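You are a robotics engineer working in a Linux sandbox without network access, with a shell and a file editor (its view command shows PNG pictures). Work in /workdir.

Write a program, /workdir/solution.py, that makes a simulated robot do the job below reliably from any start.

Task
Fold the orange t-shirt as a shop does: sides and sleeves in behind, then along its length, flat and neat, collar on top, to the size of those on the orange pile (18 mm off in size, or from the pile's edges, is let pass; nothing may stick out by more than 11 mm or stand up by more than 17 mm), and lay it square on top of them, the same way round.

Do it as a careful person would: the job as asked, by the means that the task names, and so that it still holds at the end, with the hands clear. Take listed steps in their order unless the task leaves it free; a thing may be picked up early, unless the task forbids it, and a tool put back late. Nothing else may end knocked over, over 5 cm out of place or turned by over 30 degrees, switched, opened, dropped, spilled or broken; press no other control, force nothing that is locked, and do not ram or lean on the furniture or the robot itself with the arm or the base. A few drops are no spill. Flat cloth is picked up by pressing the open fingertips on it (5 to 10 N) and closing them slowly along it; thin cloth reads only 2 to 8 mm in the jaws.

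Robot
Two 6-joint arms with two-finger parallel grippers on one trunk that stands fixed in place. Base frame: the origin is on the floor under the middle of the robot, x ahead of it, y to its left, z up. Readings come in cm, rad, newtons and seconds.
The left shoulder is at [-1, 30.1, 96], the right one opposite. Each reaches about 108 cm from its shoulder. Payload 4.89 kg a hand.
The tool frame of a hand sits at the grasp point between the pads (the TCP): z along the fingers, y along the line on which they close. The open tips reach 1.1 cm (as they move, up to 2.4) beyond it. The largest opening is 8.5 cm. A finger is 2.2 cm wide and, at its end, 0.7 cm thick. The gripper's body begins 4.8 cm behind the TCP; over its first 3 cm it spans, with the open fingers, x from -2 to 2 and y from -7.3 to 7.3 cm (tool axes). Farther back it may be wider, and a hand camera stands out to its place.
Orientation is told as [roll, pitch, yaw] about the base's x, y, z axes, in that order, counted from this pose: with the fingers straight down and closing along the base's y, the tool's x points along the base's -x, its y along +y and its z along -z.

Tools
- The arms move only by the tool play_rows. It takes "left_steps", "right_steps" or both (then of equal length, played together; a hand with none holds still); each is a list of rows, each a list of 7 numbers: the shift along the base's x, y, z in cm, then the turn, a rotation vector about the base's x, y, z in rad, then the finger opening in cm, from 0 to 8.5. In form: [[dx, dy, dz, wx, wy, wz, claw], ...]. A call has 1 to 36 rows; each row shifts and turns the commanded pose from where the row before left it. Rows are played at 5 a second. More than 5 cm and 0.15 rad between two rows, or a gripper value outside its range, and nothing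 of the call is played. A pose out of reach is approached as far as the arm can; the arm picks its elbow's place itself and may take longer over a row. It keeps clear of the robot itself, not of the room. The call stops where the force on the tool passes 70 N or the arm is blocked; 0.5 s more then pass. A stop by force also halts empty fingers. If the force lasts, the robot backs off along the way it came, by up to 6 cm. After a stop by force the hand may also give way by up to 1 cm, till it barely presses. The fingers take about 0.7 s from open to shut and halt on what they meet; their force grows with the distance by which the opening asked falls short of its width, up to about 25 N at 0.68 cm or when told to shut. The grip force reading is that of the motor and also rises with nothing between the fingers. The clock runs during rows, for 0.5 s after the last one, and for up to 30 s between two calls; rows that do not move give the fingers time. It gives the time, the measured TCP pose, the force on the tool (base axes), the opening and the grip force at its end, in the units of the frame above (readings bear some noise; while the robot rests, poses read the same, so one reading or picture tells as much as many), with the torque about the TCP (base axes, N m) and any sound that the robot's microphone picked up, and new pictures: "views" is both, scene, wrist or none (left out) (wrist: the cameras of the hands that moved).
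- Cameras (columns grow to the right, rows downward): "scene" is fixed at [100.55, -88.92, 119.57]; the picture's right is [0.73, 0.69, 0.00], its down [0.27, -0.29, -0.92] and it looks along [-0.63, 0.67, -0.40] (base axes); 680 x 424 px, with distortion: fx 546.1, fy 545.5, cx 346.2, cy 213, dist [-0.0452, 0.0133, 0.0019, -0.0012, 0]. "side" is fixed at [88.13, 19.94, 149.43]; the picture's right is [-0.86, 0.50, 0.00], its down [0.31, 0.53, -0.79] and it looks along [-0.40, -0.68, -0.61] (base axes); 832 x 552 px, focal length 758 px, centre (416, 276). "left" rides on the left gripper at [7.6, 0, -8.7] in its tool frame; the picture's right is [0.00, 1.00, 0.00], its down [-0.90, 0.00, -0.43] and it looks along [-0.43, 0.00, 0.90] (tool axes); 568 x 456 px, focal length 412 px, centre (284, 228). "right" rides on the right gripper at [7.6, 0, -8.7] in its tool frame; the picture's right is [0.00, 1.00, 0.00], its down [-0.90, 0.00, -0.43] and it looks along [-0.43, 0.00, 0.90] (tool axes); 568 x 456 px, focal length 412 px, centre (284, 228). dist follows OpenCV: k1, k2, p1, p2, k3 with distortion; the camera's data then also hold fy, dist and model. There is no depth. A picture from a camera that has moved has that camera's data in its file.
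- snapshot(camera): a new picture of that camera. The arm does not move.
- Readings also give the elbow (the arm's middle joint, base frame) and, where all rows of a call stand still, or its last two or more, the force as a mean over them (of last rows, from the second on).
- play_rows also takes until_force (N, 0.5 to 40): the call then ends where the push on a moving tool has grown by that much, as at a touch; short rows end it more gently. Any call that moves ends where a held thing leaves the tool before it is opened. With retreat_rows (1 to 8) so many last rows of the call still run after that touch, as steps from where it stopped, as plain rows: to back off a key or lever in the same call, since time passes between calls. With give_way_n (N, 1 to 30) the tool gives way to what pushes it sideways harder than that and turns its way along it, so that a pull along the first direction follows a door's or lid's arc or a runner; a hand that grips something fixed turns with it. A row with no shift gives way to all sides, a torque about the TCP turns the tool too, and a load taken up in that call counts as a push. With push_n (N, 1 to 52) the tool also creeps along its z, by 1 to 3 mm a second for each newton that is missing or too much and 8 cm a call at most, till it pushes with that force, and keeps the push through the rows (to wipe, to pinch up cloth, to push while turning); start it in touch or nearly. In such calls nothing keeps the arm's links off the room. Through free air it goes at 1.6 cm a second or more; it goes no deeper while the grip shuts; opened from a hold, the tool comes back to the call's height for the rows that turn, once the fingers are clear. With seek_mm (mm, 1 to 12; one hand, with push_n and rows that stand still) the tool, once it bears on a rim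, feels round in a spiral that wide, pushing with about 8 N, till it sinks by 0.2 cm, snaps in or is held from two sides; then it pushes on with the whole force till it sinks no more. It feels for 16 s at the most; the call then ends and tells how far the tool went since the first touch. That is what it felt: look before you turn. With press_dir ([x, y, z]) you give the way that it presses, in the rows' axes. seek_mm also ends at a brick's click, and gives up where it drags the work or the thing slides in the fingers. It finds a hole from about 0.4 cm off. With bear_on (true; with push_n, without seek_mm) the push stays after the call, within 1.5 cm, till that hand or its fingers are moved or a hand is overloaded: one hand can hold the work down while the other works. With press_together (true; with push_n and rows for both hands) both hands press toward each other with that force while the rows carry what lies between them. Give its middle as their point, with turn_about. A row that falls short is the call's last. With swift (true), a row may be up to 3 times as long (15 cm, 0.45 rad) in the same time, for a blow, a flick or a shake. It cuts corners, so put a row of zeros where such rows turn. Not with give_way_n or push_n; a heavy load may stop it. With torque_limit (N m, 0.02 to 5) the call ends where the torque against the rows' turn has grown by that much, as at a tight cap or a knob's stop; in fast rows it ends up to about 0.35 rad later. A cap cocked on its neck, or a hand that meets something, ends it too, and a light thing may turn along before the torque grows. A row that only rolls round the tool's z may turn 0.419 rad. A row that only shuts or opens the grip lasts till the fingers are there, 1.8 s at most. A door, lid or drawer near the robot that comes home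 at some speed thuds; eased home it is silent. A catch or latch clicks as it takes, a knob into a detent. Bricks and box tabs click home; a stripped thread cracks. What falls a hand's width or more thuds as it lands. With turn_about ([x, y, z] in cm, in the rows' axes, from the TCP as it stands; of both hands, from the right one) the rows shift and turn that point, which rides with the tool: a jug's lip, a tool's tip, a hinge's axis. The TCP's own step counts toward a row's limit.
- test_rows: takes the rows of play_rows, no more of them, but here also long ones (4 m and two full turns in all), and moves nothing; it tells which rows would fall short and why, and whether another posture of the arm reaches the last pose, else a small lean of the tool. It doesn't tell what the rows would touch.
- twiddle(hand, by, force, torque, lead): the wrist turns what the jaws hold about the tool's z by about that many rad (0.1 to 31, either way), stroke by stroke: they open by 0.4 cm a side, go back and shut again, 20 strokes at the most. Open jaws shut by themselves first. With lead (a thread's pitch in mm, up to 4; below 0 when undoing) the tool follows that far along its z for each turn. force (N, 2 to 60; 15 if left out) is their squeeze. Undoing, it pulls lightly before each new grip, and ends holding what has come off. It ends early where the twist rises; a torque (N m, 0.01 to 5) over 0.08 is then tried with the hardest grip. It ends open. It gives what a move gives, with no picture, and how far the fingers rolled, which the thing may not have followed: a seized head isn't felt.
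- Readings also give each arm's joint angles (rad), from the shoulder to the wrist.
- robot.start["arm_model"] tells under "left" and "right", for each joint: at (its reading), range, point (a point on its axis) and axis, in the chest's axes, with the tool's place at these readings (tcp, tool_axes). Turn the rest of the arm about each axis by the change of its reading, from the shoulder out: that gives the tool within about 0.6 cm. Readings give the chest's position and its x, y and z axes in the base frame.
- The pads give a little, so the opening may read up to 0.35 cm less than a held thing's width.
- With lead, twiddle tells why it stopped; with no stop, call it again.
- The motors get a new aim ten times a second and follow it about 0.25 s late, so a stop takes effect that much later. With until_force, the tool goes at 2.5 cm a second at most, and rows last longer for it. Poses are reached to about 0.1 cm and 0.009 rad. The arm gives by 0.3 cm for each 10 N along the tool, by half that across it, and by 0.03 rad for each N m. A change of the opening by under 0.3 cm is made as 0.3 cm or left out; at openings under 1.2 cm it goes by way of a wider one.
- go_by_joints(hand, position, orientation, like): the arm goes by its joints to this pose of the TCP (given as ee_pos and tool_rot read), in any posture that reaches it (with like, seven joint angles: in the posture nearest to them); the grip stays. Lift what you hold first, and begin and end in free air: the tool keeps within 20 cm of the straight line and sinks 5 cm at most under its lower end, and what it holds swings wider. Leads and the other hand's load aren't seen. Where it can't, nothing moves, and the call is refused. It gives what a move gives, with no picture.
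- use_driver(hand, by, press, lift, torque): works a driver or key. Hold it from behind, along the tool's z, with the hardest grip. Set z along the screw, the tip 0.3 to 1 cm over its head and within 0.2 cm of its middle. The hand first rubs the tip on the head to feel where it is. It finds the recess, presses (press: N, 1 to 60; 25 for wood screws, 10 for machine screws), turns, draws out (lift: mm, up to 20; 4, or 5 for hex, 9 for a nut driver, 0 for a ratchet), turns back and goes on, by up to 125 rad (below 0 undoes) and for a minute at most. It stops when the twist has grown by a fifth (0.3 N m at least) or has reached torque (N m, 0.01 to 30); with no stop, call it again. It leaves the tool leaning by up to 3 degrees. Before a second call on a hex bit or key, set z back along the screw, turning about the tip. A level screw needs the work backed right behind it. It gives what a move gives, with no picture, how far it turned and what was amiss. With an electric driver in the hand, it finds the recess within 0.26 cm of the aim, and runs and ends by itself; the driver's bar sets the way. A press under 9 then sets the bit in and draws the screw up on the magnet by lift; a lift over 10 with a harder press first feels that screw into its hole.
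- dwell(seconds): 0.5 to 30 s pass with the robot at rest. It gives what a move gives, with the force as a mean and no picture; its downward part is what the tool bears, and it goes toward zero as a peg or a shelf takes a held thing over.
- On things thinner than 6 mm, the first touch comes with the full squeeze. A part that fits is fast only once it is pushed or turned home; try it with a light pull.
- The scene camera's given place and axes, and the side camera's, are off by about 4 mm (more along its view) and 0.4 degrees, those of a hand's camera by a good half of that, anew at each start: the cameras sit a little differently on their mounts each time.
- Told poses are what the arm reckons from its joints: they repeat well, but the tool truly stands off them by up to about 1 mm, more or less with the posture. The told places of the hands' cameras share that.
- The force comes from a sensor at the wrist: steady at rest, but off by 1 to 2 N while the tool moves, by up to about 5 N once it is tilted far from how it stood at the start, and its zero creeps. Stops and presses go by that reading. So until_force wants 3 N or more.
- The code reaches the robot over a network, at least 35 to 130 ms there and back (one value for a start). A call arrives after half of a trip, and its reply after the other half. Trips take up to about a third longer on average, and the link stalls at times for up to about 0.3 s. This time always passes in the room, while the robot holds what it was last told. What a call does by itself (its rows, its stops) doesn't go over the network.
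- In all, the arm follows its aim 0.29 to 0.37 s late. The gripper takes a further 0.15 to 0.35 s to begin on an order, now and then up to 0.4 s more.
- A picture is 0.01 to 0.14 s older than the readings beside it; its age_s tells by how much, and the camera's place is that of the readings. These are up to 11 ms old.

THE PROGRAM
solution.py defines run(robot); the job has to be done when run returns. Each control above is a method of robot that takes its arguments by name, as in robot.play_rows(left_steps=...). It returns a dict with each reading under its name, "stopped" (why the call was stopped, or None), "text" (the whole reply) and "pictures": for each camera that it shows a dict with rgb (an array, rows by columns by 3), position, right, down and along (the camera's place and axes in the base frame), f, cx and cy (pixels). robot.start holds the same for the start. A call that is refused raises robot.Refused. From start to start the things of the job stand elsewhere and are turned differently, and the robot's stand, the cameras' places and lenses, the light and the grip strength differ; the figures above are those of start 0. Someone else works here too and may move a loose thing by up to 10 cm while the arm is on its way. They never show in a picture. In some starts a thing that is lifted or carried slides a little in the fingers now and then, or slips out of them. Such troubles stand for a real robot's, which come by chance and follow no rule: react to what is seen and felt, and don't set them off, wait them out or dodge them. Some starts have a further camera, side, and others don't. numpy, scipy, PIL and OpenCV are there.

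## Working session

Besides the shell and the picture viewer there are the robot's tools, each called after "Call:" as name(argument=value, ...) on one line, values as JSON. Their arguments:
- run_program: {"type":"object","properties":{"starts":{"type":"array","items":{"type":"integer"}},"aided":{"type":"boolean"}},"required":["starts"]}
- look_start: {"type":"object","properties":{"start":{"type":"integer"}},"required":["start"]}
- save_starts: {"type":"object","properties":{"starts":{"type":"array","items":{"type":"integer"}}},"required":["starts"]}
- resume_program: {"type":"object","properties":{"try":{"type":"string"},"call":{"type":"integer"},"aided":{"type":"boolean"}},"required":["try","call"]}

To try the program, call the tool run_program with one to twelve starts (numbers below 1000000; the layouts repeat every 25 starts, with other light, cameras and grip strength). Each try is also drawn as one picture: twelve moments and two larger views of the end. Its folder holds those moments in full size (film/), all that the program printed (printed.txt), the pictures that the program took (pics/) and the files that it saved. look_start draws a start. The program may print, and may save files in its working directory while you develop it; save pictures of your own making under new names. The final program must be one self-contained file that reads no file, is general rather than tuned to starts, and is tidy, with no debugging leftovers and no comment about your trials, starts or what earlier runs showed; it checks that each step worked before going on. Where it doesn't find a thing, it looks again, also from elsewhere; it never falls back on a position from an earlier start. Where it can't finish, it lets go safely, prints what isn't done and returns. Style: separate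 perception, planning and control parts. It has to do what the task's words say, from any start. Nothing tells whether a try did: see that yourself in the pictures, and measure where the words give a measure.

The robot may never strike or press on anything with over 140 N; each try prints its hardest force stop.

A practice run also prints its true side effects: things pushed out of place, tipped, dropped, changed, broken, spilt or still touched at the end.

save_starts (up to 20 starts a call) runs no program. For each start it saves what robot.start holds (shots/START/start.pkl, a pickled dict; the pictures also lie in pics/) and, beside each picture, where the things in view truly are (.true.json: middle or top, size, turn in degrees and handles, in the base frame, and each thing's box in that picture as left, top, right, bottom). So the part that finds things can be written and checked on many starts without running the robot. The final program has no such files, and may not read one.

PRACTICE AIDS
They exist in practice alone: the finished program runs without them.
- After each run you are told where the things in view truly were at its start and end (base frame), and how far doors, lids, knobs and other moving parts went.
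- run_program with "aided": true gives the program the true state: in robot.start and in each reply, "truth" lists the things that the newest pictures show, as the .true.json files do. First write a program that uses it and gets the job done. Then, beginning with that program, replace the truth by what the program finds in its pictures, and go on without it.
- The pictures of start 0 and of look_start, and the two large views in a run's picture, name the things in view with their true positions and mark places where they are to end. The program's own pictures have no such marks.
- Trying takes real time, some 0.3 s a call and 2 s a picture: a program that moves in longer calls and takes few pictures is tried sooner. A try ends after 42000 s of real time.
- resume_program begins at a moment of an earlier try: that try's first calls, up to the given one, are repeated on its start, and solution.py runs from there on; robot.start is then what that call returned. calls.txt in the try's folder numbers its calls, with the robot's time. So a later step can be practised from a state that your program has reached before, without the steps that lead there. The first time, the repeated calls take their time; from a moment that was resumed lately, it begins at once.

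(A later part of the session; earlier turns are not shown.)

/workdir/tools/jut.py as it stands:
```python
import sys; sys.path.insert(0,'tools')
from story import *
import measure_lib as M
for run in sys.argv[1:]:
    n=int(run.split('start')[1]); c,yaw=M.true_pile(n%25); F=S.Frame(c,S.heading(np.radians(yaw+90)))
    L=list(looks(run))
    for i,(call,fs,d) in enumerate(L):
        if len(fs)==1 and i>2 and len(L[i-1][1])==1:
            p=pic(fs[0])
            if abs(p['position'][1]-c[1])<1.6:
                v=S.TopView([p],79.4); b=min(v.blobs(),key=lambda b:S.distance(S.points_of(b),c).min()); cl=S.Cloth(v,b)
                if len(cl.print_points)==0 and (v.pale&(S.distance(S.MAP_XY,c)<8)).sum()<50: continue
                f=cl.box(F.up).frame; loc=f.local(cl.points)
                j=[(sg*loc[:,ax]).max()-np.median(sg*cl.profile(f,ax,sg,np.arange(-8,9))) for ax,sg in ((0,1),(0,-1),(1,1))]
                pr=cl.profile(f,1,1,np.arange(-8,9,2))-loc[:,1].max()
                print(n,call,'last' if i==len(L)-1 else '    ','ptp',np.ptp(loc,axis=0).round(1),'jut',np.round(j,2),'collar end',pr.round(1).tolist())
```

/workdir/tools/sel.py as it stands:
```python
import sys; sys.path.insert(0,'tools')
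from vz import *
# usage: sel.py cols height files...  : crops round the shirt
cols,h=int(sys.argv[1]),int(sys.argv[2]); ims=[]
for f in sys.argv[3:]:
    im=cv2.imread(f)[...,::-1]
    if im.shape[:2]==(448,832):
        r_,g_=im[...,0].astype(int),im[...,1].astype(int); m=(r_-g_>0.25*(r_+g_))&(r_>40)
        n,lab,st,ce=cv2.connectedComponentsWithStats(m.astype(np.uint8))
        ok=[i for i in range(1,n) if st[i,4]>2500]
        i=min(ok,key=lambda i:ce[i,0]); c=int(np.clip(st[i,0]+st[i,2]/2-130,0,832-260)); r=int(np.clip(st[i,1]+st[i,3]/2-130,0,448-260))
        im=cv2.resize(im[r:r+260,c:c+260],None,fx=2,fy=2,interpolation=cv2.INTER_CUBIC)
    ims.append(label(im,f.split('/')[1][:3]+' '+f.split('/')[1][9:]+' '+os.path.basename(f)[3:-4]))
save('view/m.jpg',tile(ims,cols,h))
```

Call:
run_program(starts=[350,375,357,362,364,1006,335,2008,4011,50017,700021,900023])

```text
start 350: the program ran to its end; ended at 2513 s after 1144 calls; force stops 0; side effects: none; picture: runs/050_start350/film.png
truly, at the start (base frame, cm): orange t-shirt middle [75.2, -42.0, 77.5], its own corners (two of the hem, then the upper outer ends) [[67.1, -41.8, 74.2], [74.6, -39.8, 74.1], [77.1, -51.8, 74.1], [68.9, -34.9, 74.3]], the middle of its top edge [84.6, -47.0, 74.2], 17% lying open; folded orange t-shirt middle [75.8, -79.5, 77.1], turned -78.0 degrees; folded orange t-shirt middle [76.9, -78.3, 75.0], turned -80.0 degrees
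truly, at the end (base frame, cm): orange t-shirt middle [74.7, -79.1, 79.2], its own corners (two of the hem, then the upper outer ends) [[85.5, -71.8, 79.3], [87.8, -80.6, 79.3], [75.6, -73.1, 79.6], [77.4, -83.6, 79.1]], the middle of its top edge [84.9, -76.8, 78.9], 27% lying open
Attempt 1 fell short: a side is crooked.
Attempt 2 fell short: a part sticks out.
Attempt 3 fell short: the size on the pile is wrong.
Attempt 4 fell short: a part sticks out.
The shirt lies folded on the pile.

start 375: the program ran to its end; ended at 2179 s after 951 calls; force stops 0; side effects: none; picture: runs/050_start375/film.png
truly, at the start (base frame, cm): orange t-shirt middle [75.2, -42.0, 77.5], its own corners (two of the hem, then the upper outer ends) [[67.1, -41.9, 74.2], [74.6, -39.8, 74.1], [77.1, -51.9, 74.1], [68.9, -34.9, 74.3]], the middle of its top edge [84.6, -47.0, 74.2], 17% lying open
truly, at the end (base frame, cm): orange t-shirt middle [74.7, -79.8, 79.2], its own corners (two of the hem, then the upper outer ends) [[84.9, -73.0, 80.0], [87.2, -81.4, 79.4], [75.2, -75.9, 79.0], [76.3, -84.3, 80.0]], the middle of its top edge [84.6, -76.2, 79.7], 27% lying open
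Attempt 1 fell short: a place is out of reach.
Attempt 2 fell short: a place is out of reach.
Attempt 3 fell short: a part sticks out.
The shirt lies folded on the pile.

start 357: the program ran to its end; ended at 933 s after 408 calls; force stops 0; side effects: none; picture: runs/050_start357/film.png
truly, at the start (base frame, cm): orange t-shirt middle [52.0, 10.2, 77.5], its own corners (two of the hem, then the upper outer ends) [[44.8, 13.8, 74.2], [52.5, 12.4, 74.1], [49.6, 0.5, 74.1], [49.4, 19.3, 74.3]], the middle of its top edge [58.4, 1.7, 74.2], 18% lying open; folded orange t-shirt middle [50.9, -16.0, 77.1], turned -117.0 degrees; folded orange t-shirt middle [51.9, -15.5, 75.0], turned -120.0 degrees
truly, at the end (base frame, cm): orange t-shirt middle [49.9, -15.5, 79.2], its own corners (two of the hem, then the upper outer ends) [[62.5, -18.0, 79.0], [58.6, -25.3, 79.2], [49.8, -14.6, 79.4], [47.8, -20.8, 79.5]], the middle of its top edge [60.6, -20.0, 79.1], 28% lying open; folded orange t-shirt middle [50.9, -16.0, 77.1], turned -117.0 degrees; folded orange t-shirt middle [51.9, -15.5, 75.0], turned -120.0 degrees
Attempt 1 fell short: the shirt would not lie flat.
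The shirt lies folded on the pile.

start 362: the program ran to its end; ended at 575 s after 273 calls; force stops 0; side effects: none; picture: runs/050_start362/film.png
truly, at the start (base frame, cm): orange t-shirt middle [78.1, 22.9, 77.5], its own corners (two of the hem, then the upper outer ends) [[70.5, 20.3, 74.2], [76.9, 24.8, 74.1], [83.3, 14.3, 74.1], [69.8, 27.4, 74.3]], the middle of its top edge [88.7, 21.5, 74.2], 17% lying open; folded orange t-shirt middle [80.7, -10.3, 77.1], turned -65.0 degrees; folded orange t-shirt middle [81.5, -9.5, 75.0], turned -67.0 degrees
truly, at the end (base frame, cm): orange t-shirt middle [79.2, -11.4, 79.1], its own corners (two of the hem, then the upper outer ends) [[88.7, -2.1, 79.1], [92.1, -10.2, 78.8], [77.6, -7.9, 79.1], [81.6, -13.9, 79.4]], the middle of its top edge [89.5, -6.0, 78.9], 29% lying open
The shirt lies folded on the pile.

start 364: the program ran to its end; ended at 1815 s after 762 calls; force stops 0; side effects: none; picture: runs/050_start364/film.png
truly, at the start (base frame, cm): orange t-shirt middle [58.5, -2.4, 77.5], its own corners (two of the hem, then the upper outer ends) [[50.4, -2.7, 74.2], [57.8, -0.2, 74.1], [61.1, -12.1, 74.1], [51.7, 4.3, 74.3]], the middle of its top edge [68.2, -6.7, 74.2], 17% lying open; folded orange t-shirt middle [52.0, -32.1, 77.1], turned -61.0 degrees; folded orange t-shirt middle [52.6, -31.3, 75.0], turned -64.0 degrees
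truly, at the end (base frame, cm): orange t-shirt middle [50.8, -32.9, 79.2], its own corners (two of the hem, then the upper outer ends) [[60.1, -22.9, 79.2], [63.1, -30.5, 79.1], [50.8, -27.3, 79.6], [52.9, -35.7, 78.8]], the middle of its top edge [59.9, -26.8, 79.8], 29% lying open; folded orange t-shirt middle [52.0, -32.1, 77.1], turned -61.0 degrees; folded orange t-shirt middle [52.6, -31.3, 75.0], turned -64.0 degrees
Attempt 1 fell short: the right fold is crooked.
Attempt 2 fell short: the right side is uneven.
Attempt 3 fell short: it overhangs the pile.
Attempt 4 fell short: a pinch caught nothing.
The shirt lies folded on the pile.

start 1006: the program ran to its end; ended at 643 s after 280 calls; force stops 0; side effects: none; picture: runs/050_start1006/film.png
truly, at the start (base frame, cm): orange t-shirt middle [77.6, 9.5, 77.5], its own corners (two of the hem, then the upper outer ends) [[69.8, 7.4, 74.2], [76.5, 11.6, 74.1], [82.3, 0.7, 74.1], [69.5, 14.5, 74.3]], the middle of its top edge [88.0, 7.5, 74.2], 17% lying open; folded orange t-shirt middle [82.5, -29.9, 77.1], turned -84.0 degrees; folded orange t-shirt middle [83.8, -29.0, 75.0], turned -87.0 degrees
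truly, at the end (base frame, cm): orange t-shirt middle [81.6, -30.1, 79.2], its own corners (two of the hem, then the upper outer ends) [[93.5, -25.1, 79.0], [92.4, -32.9, 79.1], [82.6, -24.3, 79.7], [83.0, -32.6, 78.7]], the middle of its top edge [93.0, -28.8, 79.3], 29% lying open
The shirt lies folded on the pile.

start 335: the program ran to its end; ended at 472 s after 212 calls; force stops 0; side effects: none; picture: runs/050_start335/film.png
truly, at the start (base frame, cm): orange t-shirt middle [60.8, 2.9, 77.5], its own corners (two of the hem, then the upper outer ends) [[52.8, 2.2, 74.2], [60.0, 5.1, 74.1], [63.9, -6.6, 74.1], [53.8, 9.3, 74.3]], the middle of its top edge [70.7, -0.9, 74.2], 17% lying open; folded orange t-shirt middle [58.0, -24.1, 77.1], turned -68.0 degrees; folded orange t-shirt middle [58.8, -23.1, 75.0], turned -70.0 degrees
truly, at the end (base frame, cm): orange t-shirt middle [57.2, -24.3, 79.1], its own corners (two of the hem, then the upper outer ends) [[67.2, -17.5, 79.2], [70.1, -24.4, 79.3], [57.0, -19.3, 79.0], [61.0, -28.5, 79.5]], the middle of its top edge [67.4, -20.5, 79.9], 28% lying open; folded orange t-shirt middle [58.0, -24.1, 77.1], turned -68.0 degrees
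The shirt lies folded on the pile.

start 2008: the program ran to its end; ended at 1476 s after 644 calls; force stops 0; side effects: none; picture: runs/050_start2008/film.png
truly, at the start (base frame, cm): orange t-shirt middle [53.0, 13.8, 77.5], its own corners (two of the hem, then the upper outer ends) [[45.4, 10.9, 74.2], [51.6, 15.7, 74.1], [58.5, 5.4, 74.1], [44.5, 18.0, 74.3]], the middle of its top edge [63.6, 12.8, 74.2], 17% lying open; folded orange t-shirt middle [41.6, -20.6, 77.1], turned -92.0 degrees; folded orange t-shirt middle [42.5, -20.5, 75.0], turned -95.0 degrees
truly, at the end (base frame, cm): orange t-shirt middle [40.9, -20.0, 79.2], its own corners (two of the hem, then the upper outer ends) [[53.2, -17.0, 79.1], [52.7, -24.8, 79.6], [43.6, -14.5, 79.0], [43.4, -25.3, 79.5]], the middle of its top edge [51.8, -20.7, 79.7], 28% lying open; folded orange t-shirt middle [41.7, -20.6, 77.1], turned -92.0 degrees; folded orange t-shirt middle [42.5, -20.5, 75.0], turned -95.0 degrees
Attempt 1 fell short: the size on the pile is wrong.
Attempt 2 fell short: the size on the pile is wrong.
The shirt lies folded on the pile.

start 4011: the program ran to its end; ended at 638 s after 282 calls; force stops 0; side effects: none; picture: runs/050_start4011/film.png
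truly, at the start (base frame, cm): orange t-shirt middle [63.2, 9.9, 77.5], its own corners (two of the hem, then the upper outer ends) [[55.3, 11.9, 74.2], [63.1, 12.3, 74.1], [62.9, -0.1, 74.1], [58.6, 18.2, 74.3]], the middle of its top edge [71.3, 3.1, 74.2], 17% lying open; folded orange t-shirt middle [56.5, -23.6, 77.1], turned -93.0 degrees; folded orange t-shirt middle [57.4, -23.6, 75.0], turned -95.0 degrees
truly, at the end (base frame, cm): orange t-shirt middle [55.4, -24.0, 79.2], its own corners (two of the hem, then the upper outer ends) [[67.2, -22.2, 79.5], [68.1, -29.1, 79.1], [56.0, -19.7, 79.1], [57.7, -29.9, 79.7]], the middle of its top edge [65.9, -23.4, 79.9], 27% lying open; folded orange t-shirt middle [56.5, -23.6, 77.1], turned -93.0 degrees
The shirt lies folded on the pile.

start 50017: the program ran to its end; ended at 719 s after 303 calls; force stops 0; side effects: none; picture: runs/050_start50017/film.png
truly, at the start (base frame, cm): orange t-shirt middle [61.2, -3.1, 77.5], its own corners (two of the hem, then the upper outer ends) [[53.2, -1.7, 74.2], [61.0, -0.8, 74.1], [61.6, -13.1, 74.1], [56.1, 4.9, 74.3]], the middle of its top edge [69.8, -9.4, 74.2], 17% lying open; folded orange t-shirt middle [64.8, -41.2, 77.1], turned -113.0 degrees; folded orange t-shirt middle [65.8, -40.8, 75.0], turned -115.0 degrees
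truly, at the end (base frame, cm): orange t-shirt middle [63.6, -40.3, 79.2], its own corners (two of the hem, then the upper outer ends) [[77.4, -42.2, 79.0], [71.3, -51.6, 79.2], [66.5, -38.1, 79.1], [62.2, -45.4, 79.5]], the middle of its top edge [74.4, -43.7, 78.9], 30% lying open
The shirt lies folded on the pile.

start 700021: the program ran to its end; ended at 543 s after 244 calls; force stops 0; side effects: none; picture: runs/050_start700021/film.png
truly, at the start (base frame, cm): orange t-shirt middle [64.3, -7.8, 77.5], its own corners (two of the hem, then the upper outer ends) [[56.5, -6.0, 74.2], [64.3, -5.5, 74.1], [64.2, -17.9, 74.1], [59.7, 0.4, 74.3]], the middle of its top edge [72.5, -14.6, 74.2], 17% lying open; folded orange t-shirt middle [65.3, -46.0, 77.1], turned -98.0 degrees; folded orange t-shirt middle [66.3, -46.4, 75.0], turned -100.0 degrees
truly, at the end (base frame, cm): orange t-shirt middle [64.3, -45.8, 79.3], its own corners (two of the hem, then the upper outer ends) [[77.7, -41.0, 79.3], [76.3, -51.4, 79.1], [67.3, -40.3, 80.1], [62.0, -48.0, 78.6]], the middle of its top edge [74.7, -44.2, 79.5], 28% lying open
The shirt lies folded on the pile.

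start 900023: the program ran to its end; ended at 961 s after 434 calls; force stops 0; side effects: none; picture: runs/050_start900023/film.png
truly, at the start (base frame, cm): orange t-shirt middle [66.6, -14.4, 77.5], its own corners (two of the hem, then the upper outer ends) [[58.8, -12.2, 74.2], [66.6, -12.1, 74.1], [66.1, -24.4, 74.1], [62.2, -5.9, 74.3]], the middle of its top edge [74.5, -21.5, 74.2], 17% lying open; folded orange t-shirt middle [64.7, -45.4, 77.1], turned -71.0 degrees; folded orange t-shirt middle [65.6, -44.1, 75.0], turned -74.0 degrees
truly, at the end (base frame, cm): orange t-shirt middle [63.7, -45.6, 79.2], its own corners (two of the hem, then the upper outer ends) [[74.4, -38.1, 79.2], [77.1, -46.1, 79.5], [62.0, -39.6, 79.5], [65.3, -48.3, 78.6]], the middle of its top edge [73.7, -40.8, 79.4], 28% lying open
Attempt 1 fell short: a part sticks out.
The shirt lies folded on the pile.
```

```bash
cd /workdir && mkdir -p old/final_050 && cp solution.py old/final_050/ && cmp solution.py runs/050_start350/solution.py && echo same && python3 tools/measure.py runs/050_start* 2>&1 | tail -40; python3 tools/jut.py runs/050_start* | grep last
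```

```text
same
1006 size [22.2 24.7] turn -0.6 edges(L,R,collar,fold) median [ 0.1  0.5 -0.5 -0.6] max [ 0.3  0.6  0.4 -0.2] own stick 0.1 top 80.3 peak 81.0
2008 size [20.7 24.2] turn 2.0 edges(L,R,collar,fold) median [ 0.6 -1.4 -1.1 -1.4] max [ 0.9 -1.2 -0.1 -0.2] own stick 0.2 top 80.0 peak 80.6
335 size [20.8 24.1] turn 1.4 edges(L,R,collar,fold) median [-0.1 -0.6 -1.3 -0.1] max [-0.  -0.4 -0.3 -0.1] own stick 0.2 top 80.2 peak 80.9
350 size [20.3 23.8] turn 1.5 edges(L,R,collar,fold) median [-0.3 -0.9 -1.3  0.1] max [ 0.1 -0.6 -0.7  0.4] own stick 0.7 top 79.9 peak 80.5
357 size [21.4 23.8] turn 0.4 edges(L,R,collar,fold) median [ 0.  -0.1 -1.3 -0.9] max [ 0.2  0.1 -0.6 -0. ] own stick 0.3 top 80.0 peak 80.7
362 size [21.4 24.4] turn 3.6 edges(L,R,collar,fold) median [-0.5  0.3 -2.4  0.1] max [-0.   1.1 -1.   1.5] own stick 0.1 top 80.2 peak 80.8
364 size [21.  23.9] turn 0.6 edges(L,R,collar,fold) median [ 0.2 -0.6 -2.   0.1] max [ 0.3 -0.5 -1.4  0.9] own stick 0.2 top 79.7 peak 80.4
375 size [20.4 24.3] turn 6.1 edges(L,R,collar,fold) median [-0.3 -0.5 -2.   0.8] max [ 0.5  0.4 -0.4  1.3] own stick 0.1 top 80.3 peak 80.9
4011 size [19.7 23.7] turn 4.0 edges(L,R,collar,fold) median [-1.1 -0.6 -1.1 -1.2] max [-0.7  0.4 -0.2  0.3] own stick 0.3 top 79.9 peak 80.7
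50017 size [22.4 24.7] turn -1.0 edges(L,R,collar,fold) median [ 0.5  0.4 -1.6 -0.1] max [ 0.7  0.6 -0.5  1. ] own stick 0.1 top 80.5 peak 81.2
700021 size [21.3 24.3] turn 4.2 edges(L,R,collar,fold) median [-0.6  0.3 -0.7 -0.1] max [-0.   0.7  0.   0.6] own stick 0.2 top 80.5 peak 81.0
900023 size [20.7 24. ] turn -0.1 edges(L,R,collar,fold) median [-0.6 -0.2 -0.7 -1.6] max [-0.3  0.  -0.  -0.4] own stick 0.3 top 80.2 peak 80.8
1006 279 last ptp [22.4 24.7] jut [0.15 0.21 1.  ] collar end [-1.0, -0.3, -0.7, -1.5, -2.0, -2.0, -1.3, -0.9, -1.0]
2008 643 last ptp [21.2 24.2] jut [0.25 0.25 1.  ] collar end [-1.5, -0.2, -1.2, -1.7, -1.5, -1.0, -0.2, -0.5, -0.5]
335 211 last ptp [21.1 24.1] jut [0.07 0.26 0.85] collar end [-1.0, 0.0, -1.0, -1.5, -1.6, -1.0, -0.7, -0.6, -0.7]
350 1143 last ptp [21.1 23.8] jut [0.68 0.11 0.37] collar end [-1.1, -0.1, -0.4, -0.8, -0.9, -1.0, -0.3, -0.2, -0.1]
357 407 last ptp [21.8 23.8] jut [0.22 0.11 0.67] collar end [-0.7, -0.9, -0.1, -1.0, -1.3, -1.0, -0.3, 0.0, -0.6]
362 272 last ptp [21.6 24.4] jut [0.1  0.14 0.96] collar end [-1.6, -0.2, -0.8, -1.7, -1.5, -1.2, -0.7, -0.3, -0.9]
364 761 last ptp [21.3 23.9] jut [0.19 0.11 0.84] collar end [-1.0, -0.8, -0.1, -1.3, -1.2, -1.1, 0.0, -0.5, -0.5]
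375 950 last ptp [20.7 24.3] jut [0.14 0.11 0.69] collar end [-0.8, -0.6, 0.0, -1.5, -1.5, -1.5, -0.7, -0.6, -0.5]
4011 281 last ptp [20.3 23.7] jut [0.3  0.21 0.3 ] collar end [-0.3, -0.2, -0.2, -1.4, -1.4, -0.6, -0.3, -0.0, -0.7]
50017 302 last ptp [22.6 24.7] jut [0.12 0.13 0.88] collar end [-1.1, -1.2, -0.6, -1.2, -1.1, -1.0, -0.0, -0.2, -0.2]
700021 243 last ptp [21.5 24.3] jut [0.2  0.1  0.47] collar end [-0.5, -0.4, -0.5, -0.6, -0.8, -0.5, -0.0, -0.2, -0.0]
900023 433 last ptp [21.2 24. ] jut [0.34 0.25 0.58] collar end [-0.5, -0.6, 0.0, -1.1, -1.5, -1.1, -0.6, -0.7, -0.5]
```

View /workdir/view/m.jpg

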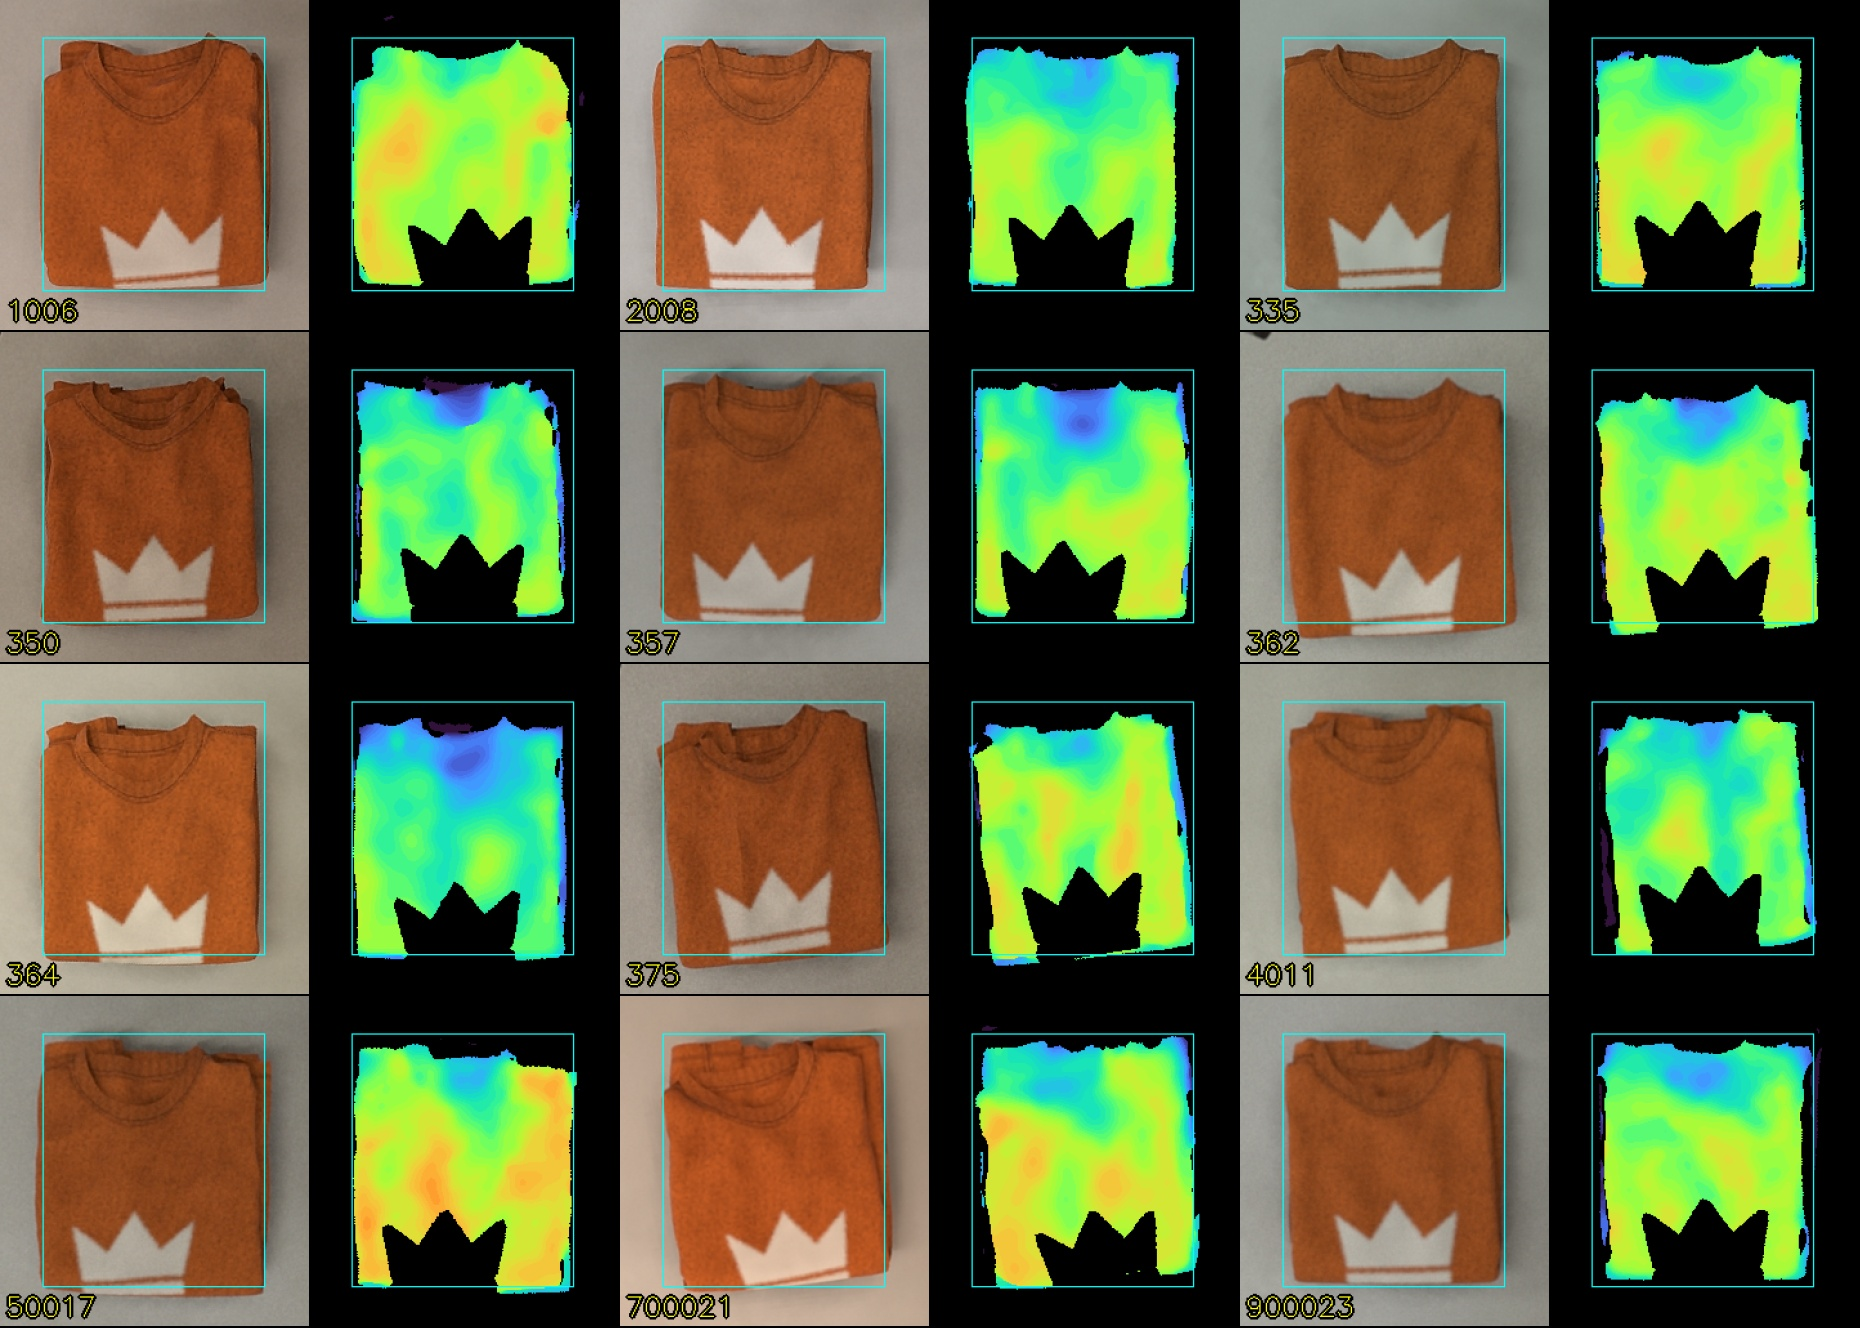

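```bash
cd /workdir && for d in runs/050_start*; do python3 tools/story.py $d > $d/story.txt; echo $d $(grep -c look $d/story.txt); done; cut -c1-140 runs/050_start364/story.txt; echo; cut -c1-140 runs/050_start375/story.txt; python3 tools/sel.py 10 200 runs/050_start364/raw*.png; cp view/m.jpg view/m364.jpg; python3 tools/sel.py 10 200 runs/050_start375/raw*.png; cp view/m.jpg view/m375.jpg
```

```text
runs/050_start1006 15
runs/050_start2008 31
runs/050_start335 11
runs/050_start350 59
runs/050_start357 26
runs/050_start362 18
runs/050_start364 46
runs/050_start375 50
runs/050_start4011 15
runs/050_start50017 16
runs/050_start700021 13
runs/050_start900023 20
look 1 call 6 0 []
pile 1 call 14 7 [3.4, 5.0, 2.4, 3.1, 3.4, 2.2, 1.5]
look 2 call 20 1 [2.2]
look 3 call 35 10 [3.0, 3.2, 2.4, 1.3, 2.4, 5.7, 5.1, 2.4, 2.3, 4.0]
look 4 call 50 10 [4.4, 2.3, 1.3, 2.6, 4.6, 1.8, 4.2, 1.7, 2.4, 3.9]
look 5 call 65 10 [3.2, 5.4, 2.1, 1.3, 2.4, 5.1, 5.4, 1.7, 2.3, 3.8]
look 6 call 80 10 [4.7, 2.2, 1.3, 6.8, 4.7, 2.6, 4.1, 2.2, 2.3, 4.0]
look 7 call 95 10 [3.3, 3.2, 2.1, 1.3, 2.2, 5.2, 5.1, 2.4, 2.3, 3.7]
look 8 call 110 10 [5.0, 2.1, 1.3, 3.6, 4.5, 1.7, 4.2, 2.9, 2.3, 4.0]
look 9 call 124 9 [6.1, 2.1, 1.3, 6.4, 4.8, 3.9, 6.8, 2.3, 4.0]
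look 10 call 138 9 [10.9, 2.1, 1.4, 1.5, 4.3, 4.8, 2.3, 2.4, 4.5]
look 11 call 152 9 [10.7, 2.1, 1.4, 1.5, 5.3, 4.8, 2.2, 2.3, 4.7]
look 12 call 167 10 [12.5, 2.2, 1.3, 7.1, 5.4, 1.3, 3.9, 2.4, 2.3, 5.0]
look 13 call 180 8 [5.4, 2.1, 1.4, 1.5, 3.6, 6.5, 2.3, 5.0]
look 14 call 186 1 [1.9]
look 15 call 201 10 [6.4, 2.2, 1.3, 6.4, 4.7, 1.6, 4.8, 6.7, 2.4, 3.9]
look 16 call 216 10 [3.5, 3.8, 2.1, 1.3, 2.0, 4.9, 5.4, 2.3, 2.4, 3.7]
look 17 call 231 10 [5.4, 2.1, 1.3, 6.6, 4.3, 2.7, 4.1, 2.6, 2.3, 4.1]
look 18 call 246 10 [12.4, 2.5, 1.3, 1.5, 6.0, 2.1, 4.8, 2.3, 2.4, 4.5]
look 19 call 261 10 [11.6, 2.1, 1.4, 2.2, 4.9, 1.7, 4.7, 2.6, 2.3, 4.6]
look 20 call 275 9 [11.5, 2.1, 1.4, 2.7, 7.0, 4.9, 2.8, 2.3, 4.7]
look 21 call 290 10 [11.5, 2.2, 1.3, 7.6, 5.3, 1.4, 4.1, 2.5, 2.3, 5.1]
look 22 call 296 1 [1.9]
look 23 call 310 9 [10.3, 2.3, 1.3, 2.3, 5.5, 5.0, 6.7, 2.3, 4.8]
look 24 call 325 10 [12.3, 2.1, 1.4, 7.1, 5.3, 1.4, 3.9, 6.6, 2.3, 5.0]
look 25 call 338 8 [5.4, 2.1, 1.3, 1.6, 3.3, 6.8, 2.4, 4.9]
look 26 call 352 9 [5.1, 2.2, 1.3, 2.2, 8.4, 2.6, 3.4, 2.5, 4.8]
look 27 call 365 8 [5.2, 2.1, 1.4, 1.5, 3.8, 2.0, 2.5, 4.8]
pile 27 call 368 2 [2.5, 2.4]
pile 27 call 379 10 [5.2, 2.2, 1.3, 2.9, 7.1, 3.4, 4.5, 2.2, 4.1, 4.1]
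pile 27 call 411 25 [3.3, 2.4, 2.0, 2.3, 2.3, 1.9, 2.0, 2.1, 2.0, 1.5, 2.2, 1.9, 2.1, 2.7, 1.9, 1.6, 2.6, 2.0, 1.7, 2.7, 1.9, 1.6, 2.7, 1.9,
pile 27 call 420 2 [1.2, 1.6]
look 28 call 440 11 [1.9, 4.6, 2.1, 1.3, 1.4, 7.1, 4.8, 3.9, 8.1, 2.1, 3.8]
look 29 call 455 10 [3.1, 3.1, 2.2, 1.3, 2.4, 5.4, 5.1, 2.0, 2.3, 3.8]
look 30 call 470 10 [3.2, 4.2, 2.1, 1.4, 2.3, 5.2, 5.1, 2.0, 2.3, 3.7]
look 31 call 485 10 [5.2, 2.4, 1.3, 6.6, 4.5, 2.4, 4.1, 2.3, 2.4, 3.9]
look 32 call 499 9 [9.3, 2.2, 1.3, 6.4, 6.0, 4.9, 2.2, 2.3, 3.7]
look 33 call 514 10 [5.7, 2.1, 1.4, 6.6, 5.1, 1.4, 3.9, 2.0, 2.3, 4.0]
look 34 call 528 9 [10.8, 2.1, 1.4, 1.5, 4.3, 4.8, 6.7, 2.4, 4.5]
look 35 call 543 10 [13.3, 2.1, 1.3, 3.2, 4.0, 1.3, 4.0, 6.7, 2.4, 5.1]
look 36 call 556 8 [5.6, 2.2, 1.3, 1.6, 3.3, 2.4, 2.3, 5.1]
look 37 call 570 9 [5.0, 2.1, 1.3, 1.6, 12.8, 2.5, 3.4, 2.5, 4.6]
look 38 call 584 9 [4.9, 2.2, 1.3, 1.5, 8.2, 2.6, 8.5, 2.6, 4.5]
look 39 call 598 9 [5.0, 2.1, 1.3, 1.6, 3.4, 2.8, 8.9, 2.6, 4.5]
look 40 call 612 9 [9.8, 2.2, 1.3, 6.8, 6.2, 5.0, 2.7, 2.3, 3.8]
look 41 call 627 10 [10.4, 2.2, 1.3, 1.6, 5.6, 1.6, 4.7, 2.3, 2.4, 3.6]
look 42 call 642 10 [10.1, 2.2, 1.3, 3.3, 5.8, 1.9, 4.7, 2.3, 2.4, 4.3]
look 43 call 656 9 [11.0, 2.1, 1.4, 2.2, 5.6, 5.1, 2.2, 2.3, 4.5]
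look 44 call 671 10 [11.8, 2.1, 1.3, 7.2, 4.7, 1.5, 4.0, 6.7, 2.3, 5.2]
look 45 call 684 8 [5.5, 2.2, 1.3, 1.6, 3.5, 2.5, 2.3, 5.1]
look 46 call 697 8 [5.0, 2.2, 1.5, 2.2, 3.8, 2.1, 2.5, 4.5]
pile 46 call 700 2 [2.3, 2.4]
pile 46 call 711 10 [4.8, 2.2, 1.3, 3.0, 6.0, 3.4, 3.4, 2.1, 4.2, 4.2]
pile 46 call 746 28 [3.3, 2.4, 1.9, 1.6, 2.2, 2.0, 1.7, 2.4, 1.9, 2.1, 2.2, 2.0, 2.1, 2.2, 2.0, 1.7, 2.7, 2.1, 1.6, 2.7, 1.9, 1.8, 2.7, 1.9,
pile 46 call 755 4 [3.3, 2.2, 2.0, 2.3]

look 1 call 6 0 []
pile 1 call 14 7 [3.5, 5.1, 2.4, 4.0, 3.5, 2.2, 2.3]
look 2 call 20 1 [2.5]
look 3 call 35 10 [4.4, 3.5, 2.1, 1.5, 6.7, 4.8, 5.2, 1.6, 2.4, 4.0]
look 4 call 50 10 [4.0, 2.2, 1.5, 2.4, 4.1, 2.1, 4.2, 2.2, 2.4, 3.8]
look 5 call 65 10 [10.4, 2.2, 1.5, 6.4, 4.8, 1.7, 4.9, 2.1, 2.4, 4.6]
look 6 call 80 10 [3.4, 3.6, 2.3, 1.4, 2.8, 5.8, 5.2, 2.4, 2.4, 3.9]
look 7 call 95 10 [4.0, 2.2, 1.4, 3.3, 3.9, 2.2, 4.2, 3.0, 2.4, 3.8]
look 8 call 110 10 [4.7, 2.2, 1.4, 2.5, 4.7, 1.4, 4.0, 2.2, 2.4, 3.8]
look 9 call 124 9 [9.8, 2.2, 1.4, 1.6, 5.0, 4.8, 2.1, 2.5, 5.4]
look 10 call 138 9 [11.4, 2.2, 1.4, 1.6, 6.1, 5.3, 2.2, 2.4, 4.4]
look 11 call 153 10 [11.8, 2.2, 1.4, 7.8, 4.6, 1.4, 4.7, 1.4, 2.4, 5.4]
look 12 call 166 8 [5.6, 2.2, 1.4, 1.6, 3.2, 2.4, 2.4, 5.2]
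look 13 call 179 8 [5.0, 2.2, 1.4, 1.6, 3.8, 2.1, 2.6, 5.0]
pile 13 call 182 2 [3.4, 3.6]
pile 13 call 189 6 [1.3, 3.1, 2.7, 6.2, 2.8, 3.2]
look 14 call 197 1 [3.0]
pile 14 call 203 5 [4.2, 1.0, 1.1, 4.2, 4.4]
pile 14 call 214 6 [2.0, 3.0, 2.6, 6.2, 2.8, 3.0]
look 15 call 220 1 [3.7]
look 16 call 235 10 [3.6, 3.2, 2.5, 1.4, 2.8, 5.5, 5.2, 2.2, 2.4, 4.0]
look 17 call 250 10 [3.5, 5.0, 2.2, 1.4, 6.5, 5.4, 5.2, 1.8, 2.4, 4.0]
look 18 call 265 10 [4.8, 2.2, 1.4, 2.8, 3.8, 2.5, 4.3, 3.0, 2.5, 3.8]
look 19 call 280 10 [11.0, 2.2, 1.4, 6.5, 5.0, 2.6, 5.0, 1.4, 2.5, 4.8]
look 20 call 294 9 [12.1, 2.2, 1.4, 2.9, 7.8, 5.2, 2.6, 2.4, 5.3]
look 21 call 309 10 [5.9, 2.2, 1.4, 6.5, 4.4, 1.2, 4.0, 3.0, 2.4, 3.8]
look 22 call 323 9 [10.3, 2.2, 1.4, 1.6, 4.8, 4.9, 2.1, 2.4, 5.2]
look 23 call 338 10 [6.8, 2.2, 1.4, 7.2, 4.4, 1.4, 4.2, 1.4, 2.4, 5.4]
look 24 call 351 8 [5.6, 2.2, 1.4, 1.6, 3.4, 6.8, 2.4, 5.2]
look 25 call 365 9 [5.1, 2.2, 1.4, 1.4, 2.3, 3.9, 2.1, 2.7, 4.9]
pile 25 call 368 2 [3.2, 3.7]
pile 25 call 375 6 [1.2, 3.1, 2.6, 6.2, 2.8, 3.0]
look 26 call 383 1 [2.8]
pile 26 call 389 5 [3.8, 1.0, 1.0, 4.0, 3.6]
pile 26 call 400 6 [2.1, 2.8, 2.6, 6.2, 2.8, 2.9]
pile 26 call 407 6 [1.2, 2.8, 2.6, 2.0, 2.8, 2.7]
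look 27 call 413 1 [3.5]
look 28 call 428 10 [3.7, 3.4, 2.2, 1.4, 6.4, 5.4, 5.2, 2.7, 2.4, 4.0]
look 29 call 443 10 [3.5, 3.6, 2.2, 1.4, 6.4, 5.5, 5.2, 2.2, 2.4, 4.0]
look 30 call 458 10 [5.0, 2.2, 1.4, 6.6, 3.8, 2.4, 4.2, 6.9, 2.5, 3.8]
look 31 call 473 10 [10.5, 2.2, 1.4, 6.4, 5.6, 1.2, 4.8, 7.0, 2.4, 4.4]
look 32 call 488 10 [11.9, 2.2, 1.4, 1.6, 5.4, 1.2, 4.9, 2.8, 2.4, 3.6]
look 33 call 503 10 [12.5, 2.2, 1.4, 2.6, 5.4, 1.8, 4.8, 2.6, 2.4, 4.0]
look 34 call 518 10 [12.2, 2.2, 1.4, 7.3, 5.4, 1.4, 3.8, 2.8, 2.4, 4.0]
look 35 call 531 8 [4.4, 2.2, 1.4, 1.6, 3.2, 2.8, 2.4, 4.0]
look 36 call 544 8 [4.0, 2.2, 1.4, 1.6, 3.9, 2.1, 2.6, 3.4]
pile 36 call 547 2 [3.0, 4.0]
pile 36 call 554 6 [1.2, 3.0, 2.7, 5.8, 2.8, 3.0]
look 37 call 562 1 [2.8]
pile 37 call 573 10 [6.2, 2.2, 1.4, 2.5, 6.6, 3.4, 3.4, 2.2, 5.2, 4.0]
pile 37 call 608 28 [3.5, 2.9, 2.0, 2.2, 2.8, 2.0, 2.0, 2.7, 2.0, 1.8, 2.7, 2.0, 2.0, 2.8, 2.0, 1.8, 2.7, 2.0, 1.7, 2.7, 2.0, 1.8, 2.8, 2.0,
pile 37 call 620 7 [3.6, 2.5, 2.0, 2.2, 2.7, 2.0, 2.4]
pile 37 call 638 13 [3.5, 2.4, 2.0, 1.8, 2.4, 2.0, 2.2, 2.5, 2.0, 1.8, 2.4, 2.0, 2.3]
pile 37 call 647 2 [1.3, 1.6]
pile 37 call 668 16 [2.2, 3.4, 2.2, 1.4, 1.4, 3.2, 4.8, 4.0, 3.2, 2.2, 1.3, 2.8, 2.6, 5.8, 2.8, 2.8]
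look 38 call 674 1 [3.4]
look 39 call 689 10 [3.6, 3.2, 2.2, 1.4, 6.4, 5.4, 5.2, 1.8, 2.4, 4.0]
look 40 call 704 10 [4.8, 2.2, 1.4, 2.8, 3.7, 2.5, 4.2, 2.6, 2.4, 3.8]
look 41 call 719 10 [10.8, 2.1, 1.5, 6.4, 4.9, 1.2, 4.9, 6.8, 2.4, 4.0]
look 42 call 734 10 [6.0, 2.2, 1.4, 3.1, 4.2, 1.8, 5.1, 3.0, 2.4, 3.8]
look 43 call 748 9 [11.4, 2.2, 1.4, 6.4, 5.2, 5.1, 2.6, 2.4, 4.8]
look 44 call 762 9 [5.7, 2.2, 1.4, 6.6, 4.5, 4.0, 2.4, 2.4, 3.8]
look 45 call 777 10 [10.7, 2.2, 1.4, 1.6, 4.6, 1.2, 4.9, 1.4, 2.5, 5.1]
look 46 call 791 9 [13.9, 2.2, 1.4, 2.8, 5.4, 4.8, 2.4, 2.4, 3.8]
look 47 call 806 10 [16.0, 2.2, 1.4, 7.3, 5.7, 1.4, 4.2, 2.6, 2.4, 4.0]
look 48 call 819 8 [4.5, 2.2, 1.4, 1.6, 3.4, 6.6, 2.4, 4.0]
look 49 call 832 8 [4.0, 2.3, 1.4, 1.6, 3.8, 2.1, 2.6, 3.4]
pile 49 call 835 2 [2.7, 3.8]
pile 49 call 842 6 [1.2, 3.0, 2.6, 5.8, 2.9, 3.0]
look 50 call 850 1 [2.9]
pile 50 call 861 10 [6.0, 2.2, 1.4, 2.5, 6.4, 3.6, 5.0, 2.2, 5.2, 4.1]
pile 50 call 896 28 [3.4, 2.9, 2.0, 2.0, 2.6, 2.0, 1.8, 2.6, 2.0, 1.6, 2.7, 2.0, 2.0, 2.6, 2.0, 2.0, 2.7, 2.0, 1.6, 2.8, 2.0, 1.9, 2.7, 2.0,
pile 50 call 908 7 [3.9, 2.5, 2.1, 1.5, 2.5, 2.0, 2.4]
pile 50 call 921 6 [1.3, 3.0, 2.6, 5.8, 2.8, 2.8]
pile 50 call 924 2 [1.3, 1.2]
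pile 50 call 944 13 [3.9, 2.7, 2.0, 1.7, 2.8, 2.0, 1.8, 2.8, 2.0, 1.6, 2.8, 2.0, 2.6]
```

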